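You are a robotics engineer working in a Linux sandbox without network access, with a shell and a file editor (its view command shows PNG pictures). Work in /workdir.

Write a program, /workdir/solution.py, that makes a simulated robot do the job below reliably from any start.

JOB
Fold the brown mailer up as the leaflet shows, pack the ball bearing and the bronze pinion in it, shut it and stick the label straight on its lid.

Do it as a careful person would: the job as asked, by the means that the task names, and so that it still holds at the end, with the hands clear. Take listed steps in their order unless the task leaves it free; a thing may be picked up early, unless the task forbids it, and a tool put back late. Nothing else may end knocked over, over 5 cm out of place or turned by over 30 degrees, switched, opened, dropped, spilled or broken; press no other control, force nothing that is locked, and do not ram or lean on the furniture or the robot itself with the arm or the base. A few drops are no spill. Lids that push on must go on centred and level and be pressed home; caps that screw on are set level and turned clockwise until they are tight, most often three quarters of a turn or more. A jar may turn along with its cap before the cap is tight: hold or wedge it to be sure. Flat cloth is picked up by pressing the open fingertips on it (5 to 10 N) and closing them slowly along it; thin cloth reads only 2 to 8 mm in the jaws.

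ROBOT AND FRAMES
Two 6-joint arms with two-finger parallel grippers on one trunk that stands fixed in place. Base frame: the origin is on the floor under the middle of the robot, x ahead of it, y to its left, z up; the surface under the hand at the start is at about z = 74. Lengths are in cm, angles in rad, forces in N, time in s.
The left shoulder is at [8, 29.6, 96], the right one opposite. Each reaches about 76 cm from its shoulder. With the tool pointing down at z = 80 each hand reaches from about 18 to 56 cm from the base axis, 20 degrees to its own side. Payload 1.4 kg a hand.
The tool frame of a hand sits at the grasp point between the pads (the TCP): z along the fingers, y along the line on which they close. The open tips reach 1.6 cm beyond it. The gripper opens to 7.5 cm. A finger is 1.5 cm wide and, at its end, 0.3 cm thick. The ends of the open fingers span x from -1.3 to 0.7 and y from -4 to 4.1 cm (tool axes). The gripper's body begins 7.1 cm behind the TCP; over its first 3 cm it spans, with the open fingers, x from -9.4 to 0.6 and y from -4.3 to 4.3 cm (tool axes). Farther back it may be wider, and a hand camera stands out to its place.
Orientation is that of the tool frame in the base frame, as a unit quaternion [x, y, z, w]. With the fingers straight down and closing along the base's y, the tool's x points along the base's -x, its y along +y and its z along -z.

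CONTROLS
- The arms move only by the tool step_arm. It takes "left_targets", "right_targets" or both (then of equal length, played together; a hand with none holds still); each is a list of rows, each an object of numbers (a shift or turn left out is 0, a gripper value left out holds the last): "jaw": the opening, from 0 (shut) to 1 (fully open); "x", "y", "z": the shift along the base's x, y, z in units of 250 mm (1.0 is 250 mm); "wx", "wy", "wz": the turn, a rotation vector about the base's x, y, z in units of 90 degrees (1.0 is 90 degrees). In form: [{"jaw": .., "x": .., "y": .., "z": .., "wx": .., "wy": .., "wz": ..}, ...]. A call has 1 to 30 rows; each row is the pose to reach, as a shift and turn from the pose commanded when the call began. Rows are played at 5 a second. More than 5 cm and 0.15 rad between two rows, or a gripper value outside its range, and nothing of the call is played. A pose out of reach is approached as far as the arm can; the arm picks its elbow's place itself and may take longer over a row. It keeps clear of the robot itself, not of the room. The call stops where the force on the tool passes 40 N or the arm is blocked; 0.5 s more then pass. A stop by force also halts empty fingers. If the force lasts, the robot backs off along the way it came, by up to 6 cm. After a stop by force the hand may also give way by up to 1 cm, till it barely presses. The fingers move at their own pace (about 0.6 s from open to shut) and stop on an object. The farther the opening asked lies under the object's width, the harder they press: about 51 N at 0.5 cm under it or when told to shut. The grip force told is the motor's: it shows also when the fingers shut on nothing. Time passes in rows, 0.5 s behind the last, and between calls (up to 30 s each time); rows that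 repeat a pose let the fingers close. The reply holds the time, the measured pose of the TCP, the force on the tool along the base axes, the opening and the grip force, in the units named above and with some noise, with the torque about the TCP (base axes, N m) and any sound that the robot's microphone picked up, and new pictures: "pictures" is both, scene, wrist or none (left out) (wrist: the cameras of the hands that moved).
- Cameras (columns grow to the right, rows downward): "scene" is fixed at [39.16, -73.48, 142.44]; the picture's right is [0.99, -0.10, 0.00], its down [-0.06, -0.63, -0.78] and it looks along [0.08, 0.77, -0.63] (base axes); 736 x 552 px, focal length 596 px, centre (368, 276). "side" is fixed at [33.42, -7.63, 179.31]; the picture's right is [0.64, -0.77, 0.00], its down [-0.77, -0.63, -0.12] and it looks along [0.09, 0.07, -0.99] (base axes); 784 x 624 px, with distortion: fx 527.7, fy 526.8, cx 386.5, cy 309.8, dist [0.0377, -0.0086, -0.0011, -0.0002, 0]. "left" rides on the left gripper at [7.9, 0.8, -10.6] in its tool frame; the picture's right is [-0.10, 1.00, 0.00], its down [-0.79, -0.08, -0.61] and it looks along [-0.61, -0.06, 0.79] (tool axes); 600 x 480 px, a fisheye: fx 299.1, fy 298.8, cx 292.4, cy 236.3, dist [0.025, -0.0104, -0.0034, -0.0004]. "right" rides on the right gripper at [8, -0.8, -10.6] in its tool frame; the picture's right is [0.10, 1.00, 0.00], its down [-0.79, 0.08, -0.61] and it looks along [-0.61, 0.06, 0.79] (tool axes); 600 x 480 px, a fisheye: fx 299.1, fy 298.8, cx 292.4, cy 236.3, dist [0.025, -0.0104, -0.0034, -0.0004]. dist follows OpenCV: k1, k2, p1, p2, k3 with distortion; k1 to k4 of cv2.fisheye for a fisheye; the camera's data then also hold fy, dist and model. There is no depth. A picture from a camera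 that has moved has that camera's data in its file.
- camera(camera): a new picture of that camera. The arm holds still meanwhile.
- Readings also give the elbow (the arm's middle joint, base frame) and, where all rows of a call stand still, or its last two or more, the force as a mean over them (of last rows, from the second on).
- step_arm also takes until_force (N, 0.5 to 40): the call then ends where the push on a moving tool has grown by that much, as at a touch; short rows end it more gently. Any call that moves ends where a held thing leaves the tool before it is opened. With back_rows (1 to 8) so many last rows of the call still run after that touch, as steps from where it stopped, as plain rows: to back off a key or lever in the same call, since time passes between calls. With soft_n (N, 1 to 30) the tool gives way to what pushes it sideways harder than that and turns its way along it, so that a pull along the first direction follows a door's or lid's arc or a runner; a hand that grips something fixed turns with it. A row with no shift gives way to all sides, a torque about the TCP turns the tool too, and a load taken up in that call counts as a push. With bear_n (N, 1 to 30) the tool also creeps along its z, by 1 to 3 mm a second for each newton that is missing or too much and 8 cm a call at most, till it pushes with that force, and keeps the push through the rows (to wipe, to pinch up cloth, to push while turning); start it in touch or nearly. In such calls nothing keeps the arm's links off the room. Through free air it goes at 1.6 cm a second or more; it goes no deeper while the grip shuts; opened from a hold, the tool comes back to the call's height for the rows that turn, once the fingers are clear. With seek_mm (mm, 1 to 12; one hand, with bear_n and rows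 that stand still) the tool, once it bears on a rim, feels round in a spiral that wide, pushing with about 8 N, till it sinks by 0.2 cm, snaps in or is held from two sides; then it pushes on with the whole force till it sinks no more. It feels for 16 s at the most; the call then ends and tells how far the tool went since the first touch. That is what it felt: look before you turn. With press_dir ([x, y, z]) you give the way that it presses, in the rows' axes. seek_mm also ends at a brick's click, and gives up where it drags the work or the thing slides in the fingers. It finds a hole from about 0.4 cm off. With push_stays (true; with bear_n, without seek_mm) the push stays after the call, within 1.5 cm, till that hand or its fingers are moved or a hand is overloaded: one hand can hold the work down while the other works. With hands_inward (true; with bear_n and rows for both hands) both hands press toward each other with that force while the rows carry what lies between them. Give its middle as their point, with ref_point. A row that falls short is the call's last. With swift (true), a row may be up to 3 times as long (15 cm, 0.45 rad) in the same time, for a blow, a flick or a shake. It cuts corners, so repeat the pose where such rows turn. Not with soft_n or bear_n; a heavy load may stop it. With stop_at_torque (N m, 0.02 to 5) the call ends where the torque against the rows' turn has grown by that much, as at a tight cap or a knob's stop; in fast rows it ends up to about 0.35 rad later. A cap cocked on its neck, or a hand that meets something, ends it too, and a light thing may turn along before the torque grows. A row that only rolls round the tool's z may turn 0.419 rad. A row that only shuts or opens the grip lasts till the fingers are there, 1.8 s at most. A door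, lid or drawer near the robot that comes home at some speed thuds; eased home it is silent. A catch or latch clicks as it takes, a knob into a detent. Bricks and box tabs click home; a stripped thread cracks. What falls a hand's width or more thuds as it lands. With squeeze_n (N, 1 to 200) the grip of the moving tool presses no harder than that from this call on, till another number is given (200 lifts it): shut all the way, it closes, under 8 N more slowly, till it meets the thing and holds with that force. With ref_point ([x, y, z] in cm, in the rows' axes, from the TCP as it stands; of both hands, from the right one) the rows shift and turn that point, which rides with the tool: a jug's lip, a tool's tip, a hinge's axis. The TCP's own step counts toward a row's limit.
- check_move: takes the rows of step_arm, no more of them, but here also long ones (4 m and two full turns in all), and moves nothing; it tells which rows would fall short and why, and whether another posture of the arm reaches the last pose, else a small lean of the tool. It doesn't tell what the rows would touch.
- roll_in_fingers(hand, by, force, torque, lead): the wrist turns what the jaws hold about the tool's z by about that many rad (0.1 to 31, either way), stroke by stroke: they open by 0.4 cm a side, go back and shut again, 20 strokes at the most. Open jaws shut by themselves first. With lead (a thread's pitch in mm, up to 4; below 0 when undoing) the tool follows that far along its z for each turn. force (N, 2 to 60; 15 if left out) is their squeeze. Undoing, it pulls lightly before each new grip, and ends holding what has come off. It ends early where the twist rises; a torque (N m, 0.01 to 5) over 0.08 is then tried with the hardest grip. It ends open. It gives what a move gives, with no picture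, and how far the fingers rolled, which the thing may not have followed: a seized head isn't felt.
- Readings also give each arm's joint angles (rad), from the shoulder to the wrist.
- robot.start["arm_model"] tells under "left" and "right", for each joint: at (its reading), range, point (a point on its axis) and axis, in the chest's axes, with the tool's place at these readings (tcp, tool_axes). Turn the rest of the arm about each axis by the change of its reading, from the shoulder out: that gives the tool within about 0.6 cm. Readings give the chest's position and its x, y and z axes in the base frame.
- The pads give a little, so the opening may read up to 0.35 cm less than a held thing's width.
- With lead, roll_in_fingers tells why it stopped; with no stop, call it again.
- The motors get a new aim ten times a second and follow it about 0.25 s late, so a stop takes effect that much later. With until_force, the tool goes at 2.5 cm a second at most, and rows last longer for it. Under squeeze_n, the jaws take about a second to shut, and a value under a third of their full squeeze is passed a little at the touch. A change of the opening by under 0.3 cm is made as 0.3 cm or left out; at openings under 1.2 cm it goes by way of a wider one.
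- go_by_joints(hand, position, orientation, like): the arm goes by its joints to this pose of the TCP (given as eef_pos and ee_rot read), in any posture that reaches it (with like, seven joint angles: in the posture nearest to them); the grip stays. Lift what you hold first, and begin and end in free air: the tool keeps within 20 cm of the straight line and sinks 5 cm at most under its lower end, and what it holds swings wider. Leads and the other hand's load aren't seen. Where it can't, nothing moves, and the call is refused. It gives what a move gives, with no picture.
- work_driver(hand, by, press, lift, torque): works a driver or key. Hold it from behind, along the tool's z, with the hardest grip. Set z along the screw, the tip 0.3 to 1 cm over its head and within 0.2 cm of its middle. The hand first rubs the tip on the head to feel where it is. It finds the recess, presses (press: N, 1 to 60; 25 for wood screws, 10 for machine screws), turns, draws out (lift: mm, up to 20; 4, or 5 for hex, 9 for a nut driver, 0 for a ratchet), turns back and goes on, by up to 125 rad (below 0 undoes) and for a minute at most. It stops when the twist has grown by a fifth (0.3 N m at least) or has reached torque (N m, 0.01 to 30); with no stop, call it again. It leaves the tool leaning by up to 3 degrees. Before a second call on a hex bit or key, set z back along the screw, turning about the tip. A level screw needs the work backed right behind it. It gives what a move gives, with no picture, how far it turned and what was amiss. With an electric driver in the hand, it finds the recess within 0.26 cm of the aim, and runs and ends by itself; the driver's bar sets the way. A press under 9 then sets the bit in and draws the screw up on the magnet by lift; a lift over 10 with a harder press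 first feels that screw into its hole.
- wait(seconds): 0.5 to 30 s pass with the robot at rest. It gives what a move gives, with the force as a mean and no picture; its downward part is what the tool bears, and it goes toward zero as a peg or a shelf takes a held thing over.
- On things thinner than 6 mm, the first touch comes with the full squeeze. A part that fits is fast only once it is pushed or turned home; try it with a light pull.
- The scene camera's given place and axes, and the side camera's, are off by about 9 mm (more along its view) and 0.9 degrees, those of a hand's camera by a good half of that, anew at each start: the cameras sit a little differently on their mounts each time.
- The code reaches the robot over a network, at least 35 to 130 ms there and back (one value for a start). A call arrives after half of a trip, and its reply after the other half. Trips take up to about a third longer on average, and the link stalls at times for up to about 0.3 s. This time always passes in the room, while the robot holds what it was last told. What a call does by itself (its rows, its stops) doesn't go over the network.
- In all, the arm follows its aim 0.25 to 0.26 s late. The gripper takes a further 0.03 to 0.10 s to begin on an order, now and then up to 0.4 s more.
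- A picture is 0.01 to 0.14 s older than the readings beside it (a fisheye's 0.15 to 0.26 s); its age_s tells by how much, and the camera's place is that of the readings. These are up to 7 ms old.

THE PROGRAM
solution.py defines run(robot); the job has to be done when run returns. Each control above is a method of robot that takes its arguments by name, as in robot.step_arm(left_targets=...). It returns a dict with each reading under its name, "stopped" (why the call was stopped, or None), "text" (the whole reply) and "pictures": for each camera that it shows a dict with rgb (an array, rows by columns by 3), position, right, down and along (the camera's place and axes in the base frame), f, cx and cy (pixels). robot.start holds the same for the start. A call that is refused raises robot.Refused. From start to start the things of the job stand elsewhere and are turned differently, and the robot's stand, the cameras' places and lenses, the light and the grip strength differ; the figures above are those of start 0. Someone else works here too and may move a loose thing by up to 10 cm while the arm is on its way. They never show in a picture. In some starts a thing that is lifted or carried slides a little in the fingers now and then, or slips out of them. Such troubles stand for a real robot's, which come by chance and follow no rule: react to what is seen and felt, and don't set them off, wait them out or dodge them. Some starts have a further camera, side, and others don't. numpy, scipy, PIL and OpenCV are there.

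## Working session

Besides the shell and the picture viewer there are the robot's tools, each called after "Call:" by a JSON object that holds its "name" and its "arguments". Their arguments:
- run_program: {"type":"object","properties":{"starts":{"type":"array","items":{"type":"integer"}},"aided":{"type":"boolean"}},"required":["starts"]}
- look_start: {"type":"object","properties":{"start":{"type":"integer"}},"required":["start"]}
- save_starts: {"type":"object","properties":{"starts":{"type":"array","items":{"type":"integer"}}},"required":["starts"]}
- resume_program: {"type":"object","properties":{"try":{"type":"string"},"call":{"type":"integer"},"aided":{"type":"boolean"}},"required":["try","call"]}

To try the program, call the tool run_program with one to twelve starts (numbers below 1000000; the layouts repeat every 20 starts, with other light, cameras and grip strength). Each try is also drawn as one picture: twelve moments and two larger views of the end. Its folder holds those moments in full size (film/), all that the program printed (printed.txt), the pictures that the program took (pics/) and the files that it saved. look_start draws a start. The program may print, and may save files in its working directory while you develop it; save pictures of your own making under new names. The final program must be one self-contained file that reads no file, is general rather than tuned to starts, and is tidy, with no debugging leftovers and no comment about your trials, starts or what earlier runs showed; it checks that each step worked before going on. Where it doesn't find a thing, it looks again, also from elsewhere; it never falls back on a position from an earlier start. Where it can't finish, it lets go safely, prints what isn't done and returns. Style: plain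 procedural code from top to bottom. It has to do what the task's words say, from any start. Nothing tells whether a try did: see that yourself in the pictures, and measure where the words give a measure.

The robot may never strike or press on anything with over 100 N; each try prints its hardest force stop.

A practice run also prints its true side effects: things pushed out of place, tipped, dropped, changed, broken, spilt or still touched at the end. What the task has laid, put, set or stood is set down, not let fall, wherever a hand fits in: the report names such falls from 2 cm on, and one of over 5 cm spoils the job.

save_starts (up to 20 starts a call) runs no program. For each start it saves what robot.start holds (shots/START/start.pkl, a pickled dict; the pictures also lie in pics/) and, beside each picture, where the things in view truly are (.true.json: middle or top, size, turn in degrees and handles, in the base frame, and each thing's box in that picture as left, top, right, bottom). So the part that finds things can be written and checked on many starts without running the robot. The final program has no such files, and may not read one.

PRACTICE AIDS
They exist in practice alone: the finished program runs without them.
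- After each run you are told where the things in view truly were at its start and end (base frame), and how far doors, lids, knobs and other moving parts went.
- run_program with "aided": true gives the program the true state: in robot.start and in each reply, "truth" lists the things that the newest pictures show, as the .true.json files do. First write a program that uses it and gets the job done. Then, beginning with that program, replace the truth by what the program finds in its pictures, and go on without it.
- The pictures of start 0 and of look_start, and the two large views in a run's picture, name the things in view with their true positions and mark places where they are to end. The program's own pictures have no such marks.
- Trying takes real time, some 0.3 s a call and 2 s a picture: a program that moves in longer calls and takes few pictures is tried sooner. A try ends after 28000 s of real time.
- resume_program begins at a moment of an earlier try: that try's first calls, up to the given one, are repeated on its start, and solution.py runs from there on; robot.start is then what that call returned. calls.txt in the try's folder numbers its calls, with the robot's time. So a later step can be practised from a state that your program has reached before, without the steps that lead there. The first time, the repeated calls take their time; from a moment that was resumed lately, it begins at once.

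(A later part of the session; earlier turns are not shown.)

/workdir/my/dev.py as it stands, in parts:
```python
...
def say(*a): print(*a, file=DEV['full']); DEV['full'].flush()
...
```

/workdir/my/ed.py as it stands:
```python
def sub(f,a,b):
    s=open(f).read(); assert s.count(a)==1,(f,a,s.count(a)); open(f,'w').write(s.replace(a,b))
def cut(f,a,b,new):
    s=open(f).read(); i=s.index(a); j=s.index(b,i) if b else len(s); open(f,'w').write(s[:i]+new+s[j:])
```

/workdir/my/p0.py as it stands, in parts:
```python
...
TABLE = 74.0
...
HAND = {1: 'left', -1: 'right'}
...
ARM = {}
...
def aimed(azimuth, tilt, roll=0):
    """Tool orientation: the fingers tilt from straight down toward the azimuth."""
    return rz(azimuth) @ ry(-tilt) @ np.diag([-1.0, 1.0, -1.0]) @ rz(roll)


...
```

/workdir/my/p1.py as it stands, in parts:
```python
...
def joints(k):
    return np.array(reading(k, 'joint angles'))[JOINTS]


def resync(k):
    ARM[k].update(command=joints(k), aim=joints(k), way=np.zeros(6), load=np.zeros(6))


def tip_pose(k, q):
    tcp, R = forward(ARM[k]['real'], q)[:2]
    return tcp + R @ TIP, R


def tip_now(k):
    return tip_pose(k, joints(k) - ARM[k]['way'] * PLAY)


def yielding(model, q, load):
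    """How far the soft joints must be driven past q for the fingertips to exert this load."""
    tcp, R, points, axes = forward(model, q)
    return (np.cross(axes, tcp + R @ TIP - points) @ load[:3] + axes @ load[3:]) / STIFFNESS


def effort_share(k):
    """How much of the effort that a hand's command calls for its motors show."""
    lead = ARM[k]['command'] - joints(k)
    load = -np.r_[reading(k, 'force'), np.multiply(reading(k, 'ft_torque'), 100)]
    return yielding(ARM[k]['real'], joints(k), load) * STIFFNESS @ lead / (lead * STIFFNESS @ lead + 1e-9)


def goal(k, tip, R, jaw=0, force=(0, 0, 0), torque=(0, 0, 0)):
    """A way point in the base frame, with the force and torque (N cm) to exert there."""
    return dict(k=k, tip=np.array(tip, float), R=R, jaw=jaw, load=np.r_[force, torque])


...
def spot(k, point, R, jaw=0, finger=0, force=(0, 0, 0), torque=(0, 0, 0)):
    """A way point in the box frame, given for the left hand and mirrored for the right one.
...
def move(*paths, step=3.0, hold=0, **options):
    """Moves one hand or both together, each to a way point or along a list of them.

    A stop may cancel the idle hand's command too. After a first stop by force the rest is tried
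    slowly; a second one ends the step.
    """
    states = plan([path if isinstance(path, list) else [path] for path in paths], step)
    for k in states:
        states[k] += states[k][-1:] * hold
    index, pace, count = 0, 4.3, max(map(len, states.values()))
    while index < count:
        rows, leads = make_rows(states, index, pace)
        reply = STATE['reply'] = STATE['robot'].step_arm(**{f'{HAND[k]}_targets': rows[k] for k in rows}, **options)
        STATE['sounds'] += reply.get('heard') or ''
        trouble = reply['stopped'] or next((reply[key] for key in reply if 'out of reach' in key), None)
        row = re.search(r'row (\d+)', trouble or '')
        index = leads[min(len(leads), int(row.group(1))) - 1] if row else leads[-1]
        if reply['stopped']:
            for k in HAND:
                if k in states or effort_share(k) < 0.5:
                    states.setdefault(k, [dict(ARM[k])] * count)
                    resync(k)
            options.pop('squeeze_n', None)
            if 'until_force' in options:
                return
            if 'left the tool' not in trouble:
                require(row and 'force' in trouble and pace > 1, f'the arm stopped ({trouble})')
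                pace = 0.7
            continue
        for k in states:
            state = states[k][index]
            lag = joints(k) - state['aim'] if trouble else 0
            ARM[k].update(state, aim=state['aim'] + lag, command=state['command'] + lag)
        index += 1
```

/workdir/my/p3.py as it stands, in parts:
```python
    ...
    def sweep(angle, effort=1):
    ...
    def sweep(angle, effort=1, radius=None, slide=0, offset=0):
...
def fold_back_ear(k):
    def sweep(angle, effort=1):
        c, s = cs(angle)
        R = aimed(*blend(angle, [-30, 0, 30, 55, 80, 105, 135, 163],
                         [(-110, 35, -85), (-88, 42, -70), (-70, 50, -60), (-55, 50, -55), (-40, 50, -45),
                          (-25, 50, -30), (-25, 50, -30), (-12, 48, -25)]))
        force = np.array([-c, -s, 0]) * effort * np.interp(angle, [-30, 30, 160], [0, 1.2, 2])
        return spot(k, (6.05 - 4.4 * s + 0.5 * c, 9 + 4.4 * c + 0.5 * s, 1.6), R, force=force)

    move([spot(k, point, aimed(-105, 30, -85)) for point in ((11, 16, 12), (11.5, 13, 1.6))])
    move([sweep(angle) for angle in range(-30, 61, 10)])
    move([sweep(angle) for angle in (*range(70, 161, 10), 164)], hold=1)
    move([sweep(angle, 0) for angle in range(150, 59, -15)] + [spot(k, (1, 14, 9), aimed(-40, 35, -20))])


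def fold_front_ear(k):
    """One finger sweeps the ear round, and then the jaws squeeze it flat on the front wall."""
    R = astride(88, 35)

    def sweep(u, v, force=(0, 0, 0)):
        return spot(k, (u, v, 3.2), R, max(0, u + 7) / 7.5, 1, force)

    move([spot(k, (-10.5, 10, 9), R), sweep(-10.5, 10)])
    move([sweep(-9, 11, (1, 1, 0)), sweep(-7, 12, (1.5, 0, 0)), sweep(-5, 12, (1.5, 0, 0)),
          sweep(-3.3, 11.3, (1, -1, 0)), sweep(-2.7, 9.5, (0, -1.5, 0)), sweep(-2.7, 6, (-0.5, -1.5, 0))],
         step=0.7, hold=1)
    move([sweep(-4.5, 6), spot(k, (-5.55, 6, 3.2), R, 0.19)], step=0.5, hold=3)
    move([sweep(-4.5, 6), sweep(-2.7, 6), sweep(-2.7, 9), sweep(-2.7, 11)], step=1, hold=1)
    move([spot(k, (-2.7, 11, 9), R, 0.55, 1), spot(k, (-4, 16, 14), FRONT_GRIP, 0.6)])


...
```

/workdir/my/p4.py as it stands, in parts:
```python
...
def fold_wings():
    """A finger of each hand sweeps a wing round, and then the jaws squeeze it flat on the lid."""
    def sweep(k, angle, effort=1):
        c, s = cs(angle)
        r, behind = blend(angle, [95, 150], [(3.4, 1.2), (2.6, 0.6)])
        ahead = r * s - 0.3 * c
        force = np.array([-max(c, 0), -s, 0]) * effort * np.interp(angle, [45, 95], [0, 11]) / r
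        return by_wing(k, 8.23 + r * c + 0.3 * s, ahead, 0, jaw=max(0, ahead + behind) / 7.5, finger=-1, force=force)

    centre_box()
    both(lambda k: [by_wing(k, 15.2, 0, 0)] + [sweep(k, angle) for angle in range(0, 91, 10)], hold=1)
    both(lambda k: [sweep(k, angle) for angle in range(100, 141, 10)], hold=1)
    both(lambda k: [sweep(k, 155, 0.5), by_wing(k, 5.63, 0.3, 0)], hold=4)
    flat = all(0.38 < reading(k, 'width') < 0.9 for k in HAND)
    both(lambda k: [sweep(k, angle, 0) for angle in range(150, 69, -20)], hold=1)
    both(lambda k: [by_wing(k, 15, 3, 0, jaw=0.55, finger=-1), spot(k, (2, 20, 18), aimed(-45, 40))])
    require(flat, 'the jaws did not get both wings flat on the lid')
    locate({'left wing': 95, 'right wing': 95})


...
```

```bash
cd /workdir/my && cat dev.py dev_extra.py mk.py t42.py show.sh ed.py
```

```text
# ================================================================ development harness
import pickle, time, os
np.set_printoptions(precision=1, suppress=True, linewidth=200)
DEV = dict(calls=0, truth={}, log=[], gauge=np.zeros(3), stage=0)
SHORT = {'front wall': 'front', 'back wall': 'back', 'tuck flap': 'tuck', 'left lid wing': 'left wing', 'right lid wing': 'right wing'}
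def abbr(n): return ''.join(w[0] for w in n.split()) if ' ' in n else n[:2].upper()
class Spy:
    def __init__(s, r): s.r = r; s.start = r.start; s.Refused = r.Refused; s.note(r.start)
    def note(s, r):
        for t in r.get('truth', []): DEV['truth'][t['name']] = t
    def __getattr__(s, n):
        def f(**k):
            DEV['calls'] += 1
            if n == 'step_arm' and FILM and FILM[0] <= DEV['stage'] <= FILM[1]: k['pictures'] = FILM[3] if len(FILM) > 3 else 'scene'
            r = getattr(s.r, n)(**k); s.note(r)
            if n == 'step_arm':
                odd = [f'{a}: {v}'[:260] for a, v in r.items() if isinstance(v, str) and a != 'text' and 'stop' not in a[:4] or a == 'stopped' and v]
                line = f"{DEV['calls']} " + ' '.join(f"{h[0]} F{np.array(r[h + '_force']).round().astype(int)} w{r[h + '_width']} g{r[h + '_grip_force']:.0f}" for h in HAND.values() if h + '_targets' in k) + ' '.join([''] + odd)
                STATE['reply'] = r
                for kk, h in HAND.items():
                    if h + '_targets' not in k:
                        q = joints(kk); est = q + yielding(ARM[kk]['real'], q, -np.r_[reading(kk, 'force'), np.multiply(reading(kk, 'ft_torque'), 100) - np.cross(tip_now(kk)[1] @ TIP, reading(kk, 'force'))])
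                        d = tip_pose(kk, est)[0] - tip_pose(kk, ARM[kk]['command'])[0]; lead = np.linalg.norm(tip_pose(kk, q)[0] - tip_pose(kk, ARM[kk]['command'])[0])
                        line = line.replace(' ', f' <{h[0]} {effort_share(kk):.1f} {lead:.1f} {np.linalg.norm(d):.1f}> ', 1)
                if 'pictures' in k:
                    STATE['reply'] = r; b = true_box()
                    for kk, h in HAND.items():
                        if h + '_targets' in k:
                            p, R = tip_now(kk); line += f" {h[0]}tip{rz(-b[2]) @ (p - [b[0], b[1], TABLE])} z{(rz(-b[2]) @ R)[:, 2] * 57}".replace('. ', ' ')
                    line += ' ' + true_text()
                DEV['full'].write(line + '\n')
            return r
        return f
def true_box():
    m = DEV['truth'].get('brown mailer')
    return m and np.array([*m['centre'][:2], (m['yaw'] + 270) % 360 - 180.]) + DEV['gauge']
def true_folds(): return {SHORT.get(n[13:], n[13:]): t['now'] for n, t in DEV['truth'].items() if 'now' in t and SHORT.get(n[13:], n[13:]) in PANELS}
def true_text():
    if not DEV['truth']: return ''
    old = DEV.setdefault('shown', {}); new = {n: a for n, a in true_folds().items() if abs(a - old.get(n, 0)) > (.9 if FILM else 2)}; old.update(new)
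    return f"{true_box()} t{DEV['truth']['brown mailer']['tilt']} " + ' '.join(f'{abbr(n)}={a:.0f}' for n, a in new.items())
def say(*a): print(*a, file=DEV['full']); DEV['full'].flush()
def record(kind, views, **more):
    DEV['log'].append(dict(kind=kind, stage=DEV['stage'], calls=DEV['calls'], truth=dict(DEV['truth']), gauge=DEV['gauge'], **more,
        views=[{k: v for k, v in w.items() if k not in ('rgb', 'red', 'yellow', 'warm', 'table', 'card', 'trust')} for w in views]))
_make_view = make_view
def make_view(picture): return dict(_make_view(picture), jpg=cv2.imencode('.jpg', picture['rgb'], [cv2.IMWRITE_JPEG_QUALITY, 95, cv2.IMWRITE_JPEG_SAMPLING_FACTOR, cv2.IMWRITE_JPEG_SAMPLING_FACTOR_444])[1])
_look = look
def look(camera):
    v = _look(camera); DEV.setdefault('recent', []).append(v); del DEV['recent'][:-6]; return v
_calibrate = calibrate
def calibrate(*a):
    ok = _calibrate(*a)
    if DEV['truth']: DEV['gauge'] = np.zeros(3); DEV['gauge'] = STATE['box'] - true_box()
    say('calibrated', ok, STATE['box'], 'gauge', DEV['gauge'], list(STATE['cameras']), ARM[1]['errors'], ARM[-1]['errors']); return ok
_locate = locate
def locate(*a, **k):
    before = STATE['box']; DEV['recent'] = []
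    try: return _locate(*a, **k)
    finally:
        record('box', DEV['recent'], before=before, folds=dict(STATE['folds']), box=STATE['box'])
        text = f"  @{DEV['calls']} box {STATE['box']} moved {STATE['box'] - before} n{STATE.get('matches', 0):.0f}"
        if DEV['truth']:
            error = STATE['box'] - true_box(); T = true_folds()
            text += f" ERR {error} " + true_text() + ' | ' + ' '.join(f'{abbr(n)}:{a:.0f}/{T.get(n, 0):.0f}' for n, a in STATE['angles'].items() if abs(a - T.get(n, 0)) > 4 and 'ear' not in n or (n, DEV['stage']) in (('back', 6), ('lid', 14), ('lid', 15)))
            if CHEAT and np.abs(error[:2]).max() > .5: STATE['box'] = true_box(); text += ' CHEAT'
        else: text += ' '.join(f' {abbr(n)}:{a:.0f}' for n, a in STATE['angles'].items() if abs(a - STATE['folds'][n]) > 4)
        say(text)
def run(robot):
    DEV['full'] = open('full.txt', 'w'); spy = Spy(robot); marks = {}
    if NOSIDE == 1 or NOSIDE == 2 and round(robot.start['left_eef_pos'][0] * 10) % 2: robot.start['pictures'].pop('side', 0)
    if RESUME:
        st = pickle.loads(RESUME); ARM.update(st['ARM']); STATE.update(st['STATE'], robot=spy, reply=robot.start); DEV.update(st['DEV'])
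    else: prepare(spy)
    _steps = list(STEPS)
    def wrap(i, text, tries, step, *args):
        def f():
            if i < DEV['stage'] or i >= END: return
            DEV['stage'] = i; say('==', i, text, '@', DEV['calls'])
            marks[i if i not in marks else i + 100] = (DEV['calls'], pickle.dumps(dict(ARM=ARM, STATE={k: v for k, v in STATE.items() if k not in ('robot', 'reply', 'views')}, DEV={k: DEV[k] for k in ('calls', 'gauge', 'stage', 'truth')})))
            try: step(*args)
            except Exception as e: say('  FAILED', repr(e)); raise
        return text, tries, f
    STEPS[:] = [wrap(i, *s) for i, s in enumerate(_steps)]
    try: _run(spy)
    finally:
        STEPS[:] = _steps; say('END', true_text()); pickle.dump(marks, open('marks.pkl', 'wb')); pickle.dump(DEV['log'], open('log.pkl', 'wb'))
_make_rows = make_rows
def make_rows(*a):
    rows, leads = _make_rows(*a)
    if FILM and FILM[0] <= DEV['stage'] <= FILM[1] and len(FILM) > 2 and len(leads) > FILM[2] + 2:
        n = sum(i <= leads[FILM[2] - 1] for i in leads); return {k: r[:n] for k, r in rows.items()}, leads[:n]
    return rows, leads
_see_part = see_part
def see_part(name, view, *a):
    c = _see_part(name, view, *a); record('part', [view], name=name, args=a); t = DEV['truth'].get(name)
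    say(f"  @{DEV['calls']} {name[:6]} {c} s{STATE['score']:.2f}", *(['true', np.array(t['centre']) + DEV['gauge'] * [1, 1, 0]] if t else [])); return c
_see_label = see_label
def true_label():
    t = DEV['truth'].get('label'); return ['true', np.r_[np.array(t['centre']) + DEV['gauge'] * [1, 1, 0], t['yaw'] + 90 + DEV['gauge'][2]], 'tilt', t['tilt']] if t else []
def see_label(view, *a):
    c = _see_label(view, *a); record('label', [view], args=a)
    say(f"  @{DEV['calls']} label {c and np.r_[c[0], c[1]]} s{STATE['score']:.2f}", *true_label(), *(['inbox', rz(-STATE['box'][2]) @ (c[0] - in_box((0, 0, 0))), round(c[1] - STATE['box'][2], 1)] if c and a[1] < FEEDER else [])); return c
_label_in_hand = label_in_hand
def label_in_hand(*a):
    c = _label_in_hand(*a); record('held', STATE['views'], args=a, tip=tip_now(-1)[0]); say(f"  @{DEV['calls']} held {c} s{STATE['score']:.2f} tip {tip_now(-1)[0]} az {a[0]:.1f}", *true_label()); return c
_confirm = confirm
def confirm(folds):
    before = {n: STATE['folds'].get(n, 0) for n in folds}
    try: _confirm(folds)
    finally:
        if 'views' in STATE: say('  gains', *(f"{abbr(n)}{np.array([coverage({n: a}) - coverage({}) for a in np.linspace(before[n], folds[n], 5)[:-1]]).round().astype(int)}" for n in folds))
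"""mk.py [RUNDIR STAGE] [NAME=VALUE...] -> solution.py with harness;  mk.py final -> plain"""
import sys,glob,pickle
sys.path.insert(0,'/workdir/my'); from parts import source
a=[x for x in sys.argv[1:] if '=' not in x]; opts=[x for x in sys.argv[1:] if '=' in x]; s=source()
if a!=['final']:
    res=None
    if a:
        d=glob.glob(f'/workdir/runs/{a[0]}*')[0]; call,res=pickle.load(open(d+'/marks.pkl','rb'))[int(a[1])]; print('resume',d.split('/')[-1],'call',call)
    s+='\n_run = run; _prepare = prepare; CHEAT = 0; NOSIDE = 0; FILM = None; END = 99\n'+''.join(o+'\n' for o in opts)+'RESUME = %r\n'%res+open('/workdir/my/dev.py').read().replace('    else: prepare(spy)\n','    else: _prepare(spy)\n')+'def prepare(robot): pass\n'+open('/workdir/my/dev_extra.py').read()
open('/workdir/solution.py','w').write(s); compile(s,'solution.py','exec'); print(len(source().splitlines()),'lines')
import sys,pickle,glob,numpy as np,cv2
from parts import source
exec(source())
np.set_printoptions(precision=1,suppress=True,linewidth=200)
SHORT = {'front wall': 'front', 'back wall': 'back', 'tuck flap': 'tuck', 'left lid wing': 'left wing', 'right lid wing': 'right wing'}
def load(v):
    w=make_view(dict(v,rgb=cv2.imdecode(v['jpg'],1),position=v['p'],right=v['R'][:,0],down=v['R'][:,1],along=v['R'][:,2])); w['name']=v['name']; return w
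def tf(e): return {SHORT.get(n[13:], n[13:]): t['now'] for n, t in e['truth'].items() if 'now' in t}
def entries(pat):
    for f in sorted(glob.glob(f'/workdir/runs/{pat}/log.pkl')):
        for e in pickle.load(open(f,'rb')):
            if e['kind']=='box': yield f.split('/')[-2],e
if __name__=='__main__':
    run,st,j=sys.argv[1],int(sys.argv[2]),int(sys.argv[3])
    e=[e for _,e in entries(run) if e['stage']==st][j]; ims=[]
    for v in e['views']:
        w=load(v); im=cv2.imdecode(v['jpg'],1)[...,::-1].copy(); c=project(w,np.r_[e['box'][:2],77.][None])[0].astype(int)
        if v['name'] in('scene','side'): im=cv2.resize(im[max(0,c[1]-120):c[1]+120,c[0]-150:c[0]+150],(600,480),interpolation=cv2.INTER_CUBIC)
        else: im=im[::-1,::-1]
        ims.append(im)
    ims+=[ims[0]*0]*(4-len(ims)); cv2.imwrite('a.png',np.vstack([np.hstack(ims[:2]),np.hstack(ims[2:])]))
#!/bin/sh
# show.sh RUN [FROM TO [all]]
for d in /workdir/runs/$1; do echo "## $d" | sed 's/.*runs.//'
awk -v a=${2:-0} -v b=${3:-99} -v all=${4:-0} '/^==/{s=$2; r=0; if(s>=a&&s<=b&&all!="0")print; next} /reach/{if(r++>1)next} s>=a&&s<=b&&(all!="0"||/@|stopped|heard|reach|END|^ /){print s": "$0}' $d/full.txt | sed 's/ moved [^]]*\]//; s/ [lr][fb]e:[0-9]*\/[0-9]*//g; s/  */ /g; s/, approached as far as the arm can//' | cut -c1-170; done | head -150
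def sub(f,a,b):
    s=open(f).read(); assert s.count(a)==1,(f,a,s.count(a)); open(f,'w').write(s.replace(a,b))
def cut(f,a,b,new):
    s=open(f).read(); i=s.index(a); j=s.index(b,i) if b else len(s); open(f,'w').write(s[:i]+new+s[j:])
```

```bash
cd /workdir/my && cat > e1.py <<'EOF'
from ed import *
cut('p1.py','def effort_share(k):','def goal(k','')
sub('p1.py',"way=np.zeros(6), load=np.zeros(6))","way=np.zeros(6), load=np.zeros(6), unsure=True)")
sub('p1.py','''def yielding(model, q, load):''','''def shortfall(k):
    return np.linalg.norm(tip_now(k)[0] - tip_pose(k, ARM[k]['aim'])[0])


def yielding(model, q, load):''')
cut('p1.py','    A stop may cancel the idle','    """\n    states = plan','''    A stop cancels both hands' commands, and where they then stand shows next in free air. After a
    first stop by force the rest is tried slowly; a second one ends the step.
''')
sub('p1.py','''                if k in states or effort_share(k) < 0.5:
                    states.setdefault(k, [dict(ARM[k])] * count)
                    resync(k)
''','''                states.setdefault(k, [dict(ARM[k])] * count)
                resync(k)
''')
sub('p1.py','''            state = states[k][index]
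            lag = joints(k) - state['aim'] if trouble else 0
            ARM[k].update(state, aim=state['aim'] + lag, command=state['command'] + lag)
''','''            arm = ARM[k]
            arm.update(states[k][index])
            free = not arm['load'].any() and tip_now(k)[0][2] > TABLE + 7
            if trouble or free and arm.pop('unsure', False) and shortfall(k) > 0.5:
                arm.update(aim=joints(k), command=arm['command'] + joints(k) - arm['aim'])
''')
sub('p3.py',"max(0, u + 7) / 7.5, 1, force)","max(0, u + 7.7) / 7.5, 1, force)")
sub('p3.py',"spot(k, (-2.7, 11, 9), R, 0.55, 1)","spot(k, (-2.7, 11, 9), R, 0.65, 1)")
sub('p3.py',"[0, 1.2, 2])\n        return spot(k, (6.05 - 4.4 * s + 0.5 * c, 9 + 4.4 * c + 0.5 * s, 1.6), R, force=force)","[0, 1.4, 2.3])\n        return spot(k, (6.05 - 3.8 * s + 0.5 * c, 9 + 3.8 * c + 0.5 * s, 1.6), R, force=force)")
sub('p3.py',"move([sweep(angle, 0) for angle in range(150, 59, -15)] + [spot(k, (1, 14, 9), aimed(-40, 35, -20))])",
"move([sweep(angle, 0) for angle in range(150, 89, -15)]\n         + [spot(k, (1, 9.5, 7.5), aimed(-35, 45, -35)), spot(k, (-2, 12, 10), aimed(-40, 35, -20))])")
cut('dev.py',"                for kk, h in HAND.items():\n                    if h + '_targets' not in k:","                if 'pictures' in k:",'')
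open('dev_extra.py','a').write('''_move = move
def move(*paths, **k):
    was = {h: 'unsure' in ARM[h] for h in HAND}
    _move(*paths, **k)
    say('sf', *(f"{HAND[h][0]}{shortfall(h):.1f}" + ' @resolved' * (was[h] and 'unsure' not in ARM[h]) for h in HAND))
''')
EOF
python3 e1.py && sed -n 160,200p p1.py && cat dry2.py dry_extra.py dryall.sh | head -120
```

```text
def move(*paths, step=3.0, hold=0, **options):
    """Moves one hand or both together, each to a way point or along a list of them.

    A stop cancels both hands' commands, and where they then stand shows next in free air. After a
    first stop by force the rest is tried slowly; a second one ends the step.
    """
    states = plan([path if isinstance(path, list) else [path] for path in paths], step)
    for k in states:
        states[k] += states[k][-1:] * hold
    index, pace, count = 0, 4.3, max(map(len, states.values()))
    while index < count:
        rows, leads = make_rows(states, index, pace)
        reply = STATE['reply'] = STATE['robot'].step_arm(**{f'{HAND[k]}_targets': rows[k] for k in rows}, **options)
        STATE['sounds'] += reply.get('heard') or ''
        trouble = reply['stopped'] or next((reply[key] for key in reply if 'out of reach' in key), None)
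        row = re.search(r'row (\d+)', trouble or '')
        index = leads[min(len(leads), int(row.group(1))) - 1] if row else leads[-1]
        if reply['stopped']:
            for k in HAND:
                states.setdefault(k, [dict(ARM[k])] * count)
                resync(k)
            options.pop('squeeze_n', None)
            if 'until_force' in options:
                return
            if 'left the tool' not in trouble:
                require(row and 'force' in trouble and pace > 1, f'the arm stopped ({trouble})')
                pace = 0.7
            continue
        for k in states:
            arm = ARM[k]
            arm.update(states[k][index])
            free = not arm['load'].any() and tip_now(k)[0][2] > TABLE + 7
            if trouble or free and arm.pop('unsure', False) and shortfall(k) > 0.5:
                arm.update(aim=joints(k), command=arm['command'] + joints(k) - arm['aim'])
        index += 1
"""dry run of the assembled program; usage: dry2.py START [python statements]"""
import sys,pickle,json,glob,numpy as np
from scipy.spatial.transform import Rotation as Rot
sys.path.insert(0,'/workdir/my'); import kin,geo,srch
from parts import source
exec(source())
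np.set_printoptions(precision=1,suppress=True,linewidth=200)
SH={'front':'F','back':'B','lid':'LID','tuck':'tuck'}
for s in('left','right'):
    for n,c in(('front ear','fe'),('back ear','be'),('outer wall','o'),('wall top','t'),('inner wall','i'),('wing','w')): SH[f'{s} {n}']=s[0]+c
CUR=['']; WORST={}; ARMS_GAP=1.5
def warn(key,val,*more):
    k=(CUR[0],key)
    if k not in WORST or val<WORST[k][0]: WORST[k]=(round(float(val),1),*more)
class Fake:
    class Refused(Exception): pass
    def __init__(s,n):
        s.start=pickle.load(open(f'/workdir/shots/{n}/start.pkl','rb')); s.A=kin.load(s.start)
        s.T={t['name']:t for f in glob.glob(f'/workdir/shots/{n}/pics/*.true.json') for t in json.load(open(f))['things']}
        s.q={h:np.array(s.start[h+'_joint angles'])[kin.J] for h in s.A}; s.t=0; s.jaw={h:1 for h in s.A}
        f=s.T['label']; s.feeder=(f['centre']+rz(f['yaw']+90)@[4.45,0,-3.8],rz(f['yaw']+90))
    def reply(s):
        r=dict(s.start); r['pictures']={}; r['heard']='click, click'
        for h in s.A: r[h+'_joint angles']=list(np.insert(s.q[h],2,0))
        return r
    def step_arm(s,**k):
        s.t+=1; hs=[h for h in s.A if h+'_targets' in k]; P0={h:kin.fk(s.A[h],s.q[h]) for h in hs}; last={h:np.zeros(6) for h in hs}
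        for i in range(len(k[hs[0]+'_targets'])):
            for h in hs:
                row=k[h+'_targets'][i]; s.jaw[h]=row.get('jaw',s.jaw[h])
                x=np.array([row[a] for a in('x','y','z','wx','wy','wz')])*np.r_[[25]*3,[np.pi/2]*3]
                if np.linalg.norm(x[:3]-last[h][:3])>5 or (Rot.from_rotvec(x[3:])*Rot.from_rotvec(last[h][3:]).inv()).magnitude()>.15: warn('row too long',0,s.t)
                last[h]=x; s.q[h],e=kin.ik(s.A[h],P0[h][0]+x[:3],Rot.from_rotvec(x[3:]).as_matrix()@P0[h][1],s.q[h])
                if e>.3: warn(h+' range',-e,s.t,np.degrees(s.q[h]).round())
            if i%3 and i<len(k[hs[0]+'_targets'])-1: continue
            D={h:geo.parts(h,s.q[h],s.jaw[h],s.A[h]) for h in s.A}
            for h in hs:
                x=geo.platform(D[h])
                if x[0]<2.2: warn(h+' platform',x[0],s.t,x[1])
                for n,v in D[h].items():
                    if n not in('fm','fp') and v[v[:,0]>28,2].min(initial=99)<74.7: warn(h+' table',v[:,2].min()-74,s.t,n)
                    d=np.linalg.norm(np.maximum(abs((v-s.feeder[0])@s.feeder[1])-[6,6,3.75],0),axis=1).min()
                    if d<1.5: warn(h+' feeder',d,s.t,n,'row',i,kin.fk(s.A[h],s.q[h])[0],s.feeder[0])
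            x=geo.between(D['left'],D['right'])
            if x[0]<ARMS_GAP: warn('arms',x[0],s.t,*x[1:],s.jaw)
        return s.reply()
_inv=inverse
def inverse(model,tip,R,q):
    q,e=_inv(model,tip,R,q)
    if e>.1: warn('IK '+('l' if model is ARM[1]['real'] else 'r'),-e,robot.t+1,np.degrees(q).round())
    return q,e
def locate(folds=None): STATE['folds'].update(folds or {}); STATE['angles']=dict(STATE['folds'])
def look(c): return None
def search(*a): return None
def table_edge(v): return 28
def require(*a): pass
def calibrate(*a):
    m=robot.T['brown mailer']; STATE['box']=np.array([*m['centre'][:2],m['yaw']+90.]); return True
robot=Fake(int(sys.argv[1])); SKIP=()
exec(open('/workdir/my/dry_extra.py').read())
if len(sys.argv)>2: exec(sys.argv[2])
prepare(robot)
for i,(text,_,step,*args) in enumerate(STEPS):
    CUR[0]=f'{i} {text}'; step(*args)
for k,v in WORST.items(): print(*k,*v)
print('calls',robot.t)
def find_label(*a): t=robot.T['label']; return np.array(t['centre']),t['yaw']+90
def usecal(n):
    A=pickle.load(open(f'/workdir/my/cal_{n}.pkl','rb'))[0]; c=calibrate
    def cal(*a):
        for k in HAND: ARM[k].update(errors=A[k]['errors'],real=corrected(ARM[k]['nominal'],A[k]['errors']))
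        return c(*a)
    globals().update(calibrate=cal,table_edge=lambda v:{2:27.35,7:27.2,16:27.6,11:28.75}[n])
def see_label(*a): return find_label()
PACKED=set()
def see_part(name,view,near,reach):
    c=in_box((0,0,1)) if name in PACKED else np.array(robot.T[name]['centre'])
    return c if np.abs(c-near)[:2].max()<reach else None
def holds(name): return tip_now(1)[0][2]>0
_put=put_part
def put_part(name,*a): PACKED.add(name); _put(name,*a)
def confirm(f): locate(f)
def label_in_hand(*a): return np.array([2.6,0,0])
STATE['views']=[0,0,0]
seq 0 19 | xargs -P2 -I{} sh -c "python3 dry2.py {} \"$1\" 2>&1 | grep -v -E 'right table.*plate|^calls|peel the label right feeder 0.[3-9] [0-9]* f[mp]' | sed 's/^/{}: /'"
```

```bash
cd /workdir/my && sed -i 's/flat = all(0.38 </flat = all(0.3 </' p4.py && python3 dry2.py 18 "usecal(2)" && python3 mk.py NOSIDE=2
```

```text
1 crease the back wall right table -6.5 58 plate
2 fold the front wall right table -3.9 64 plate
9 fold the right wall right table -0.6 164 plate
16 peel the label right feeder 0.6 236 fp row 4 [ 42.4 -36.   82.9] [ 49.4 -33.   77.7]
calls 258
1370 lines
```

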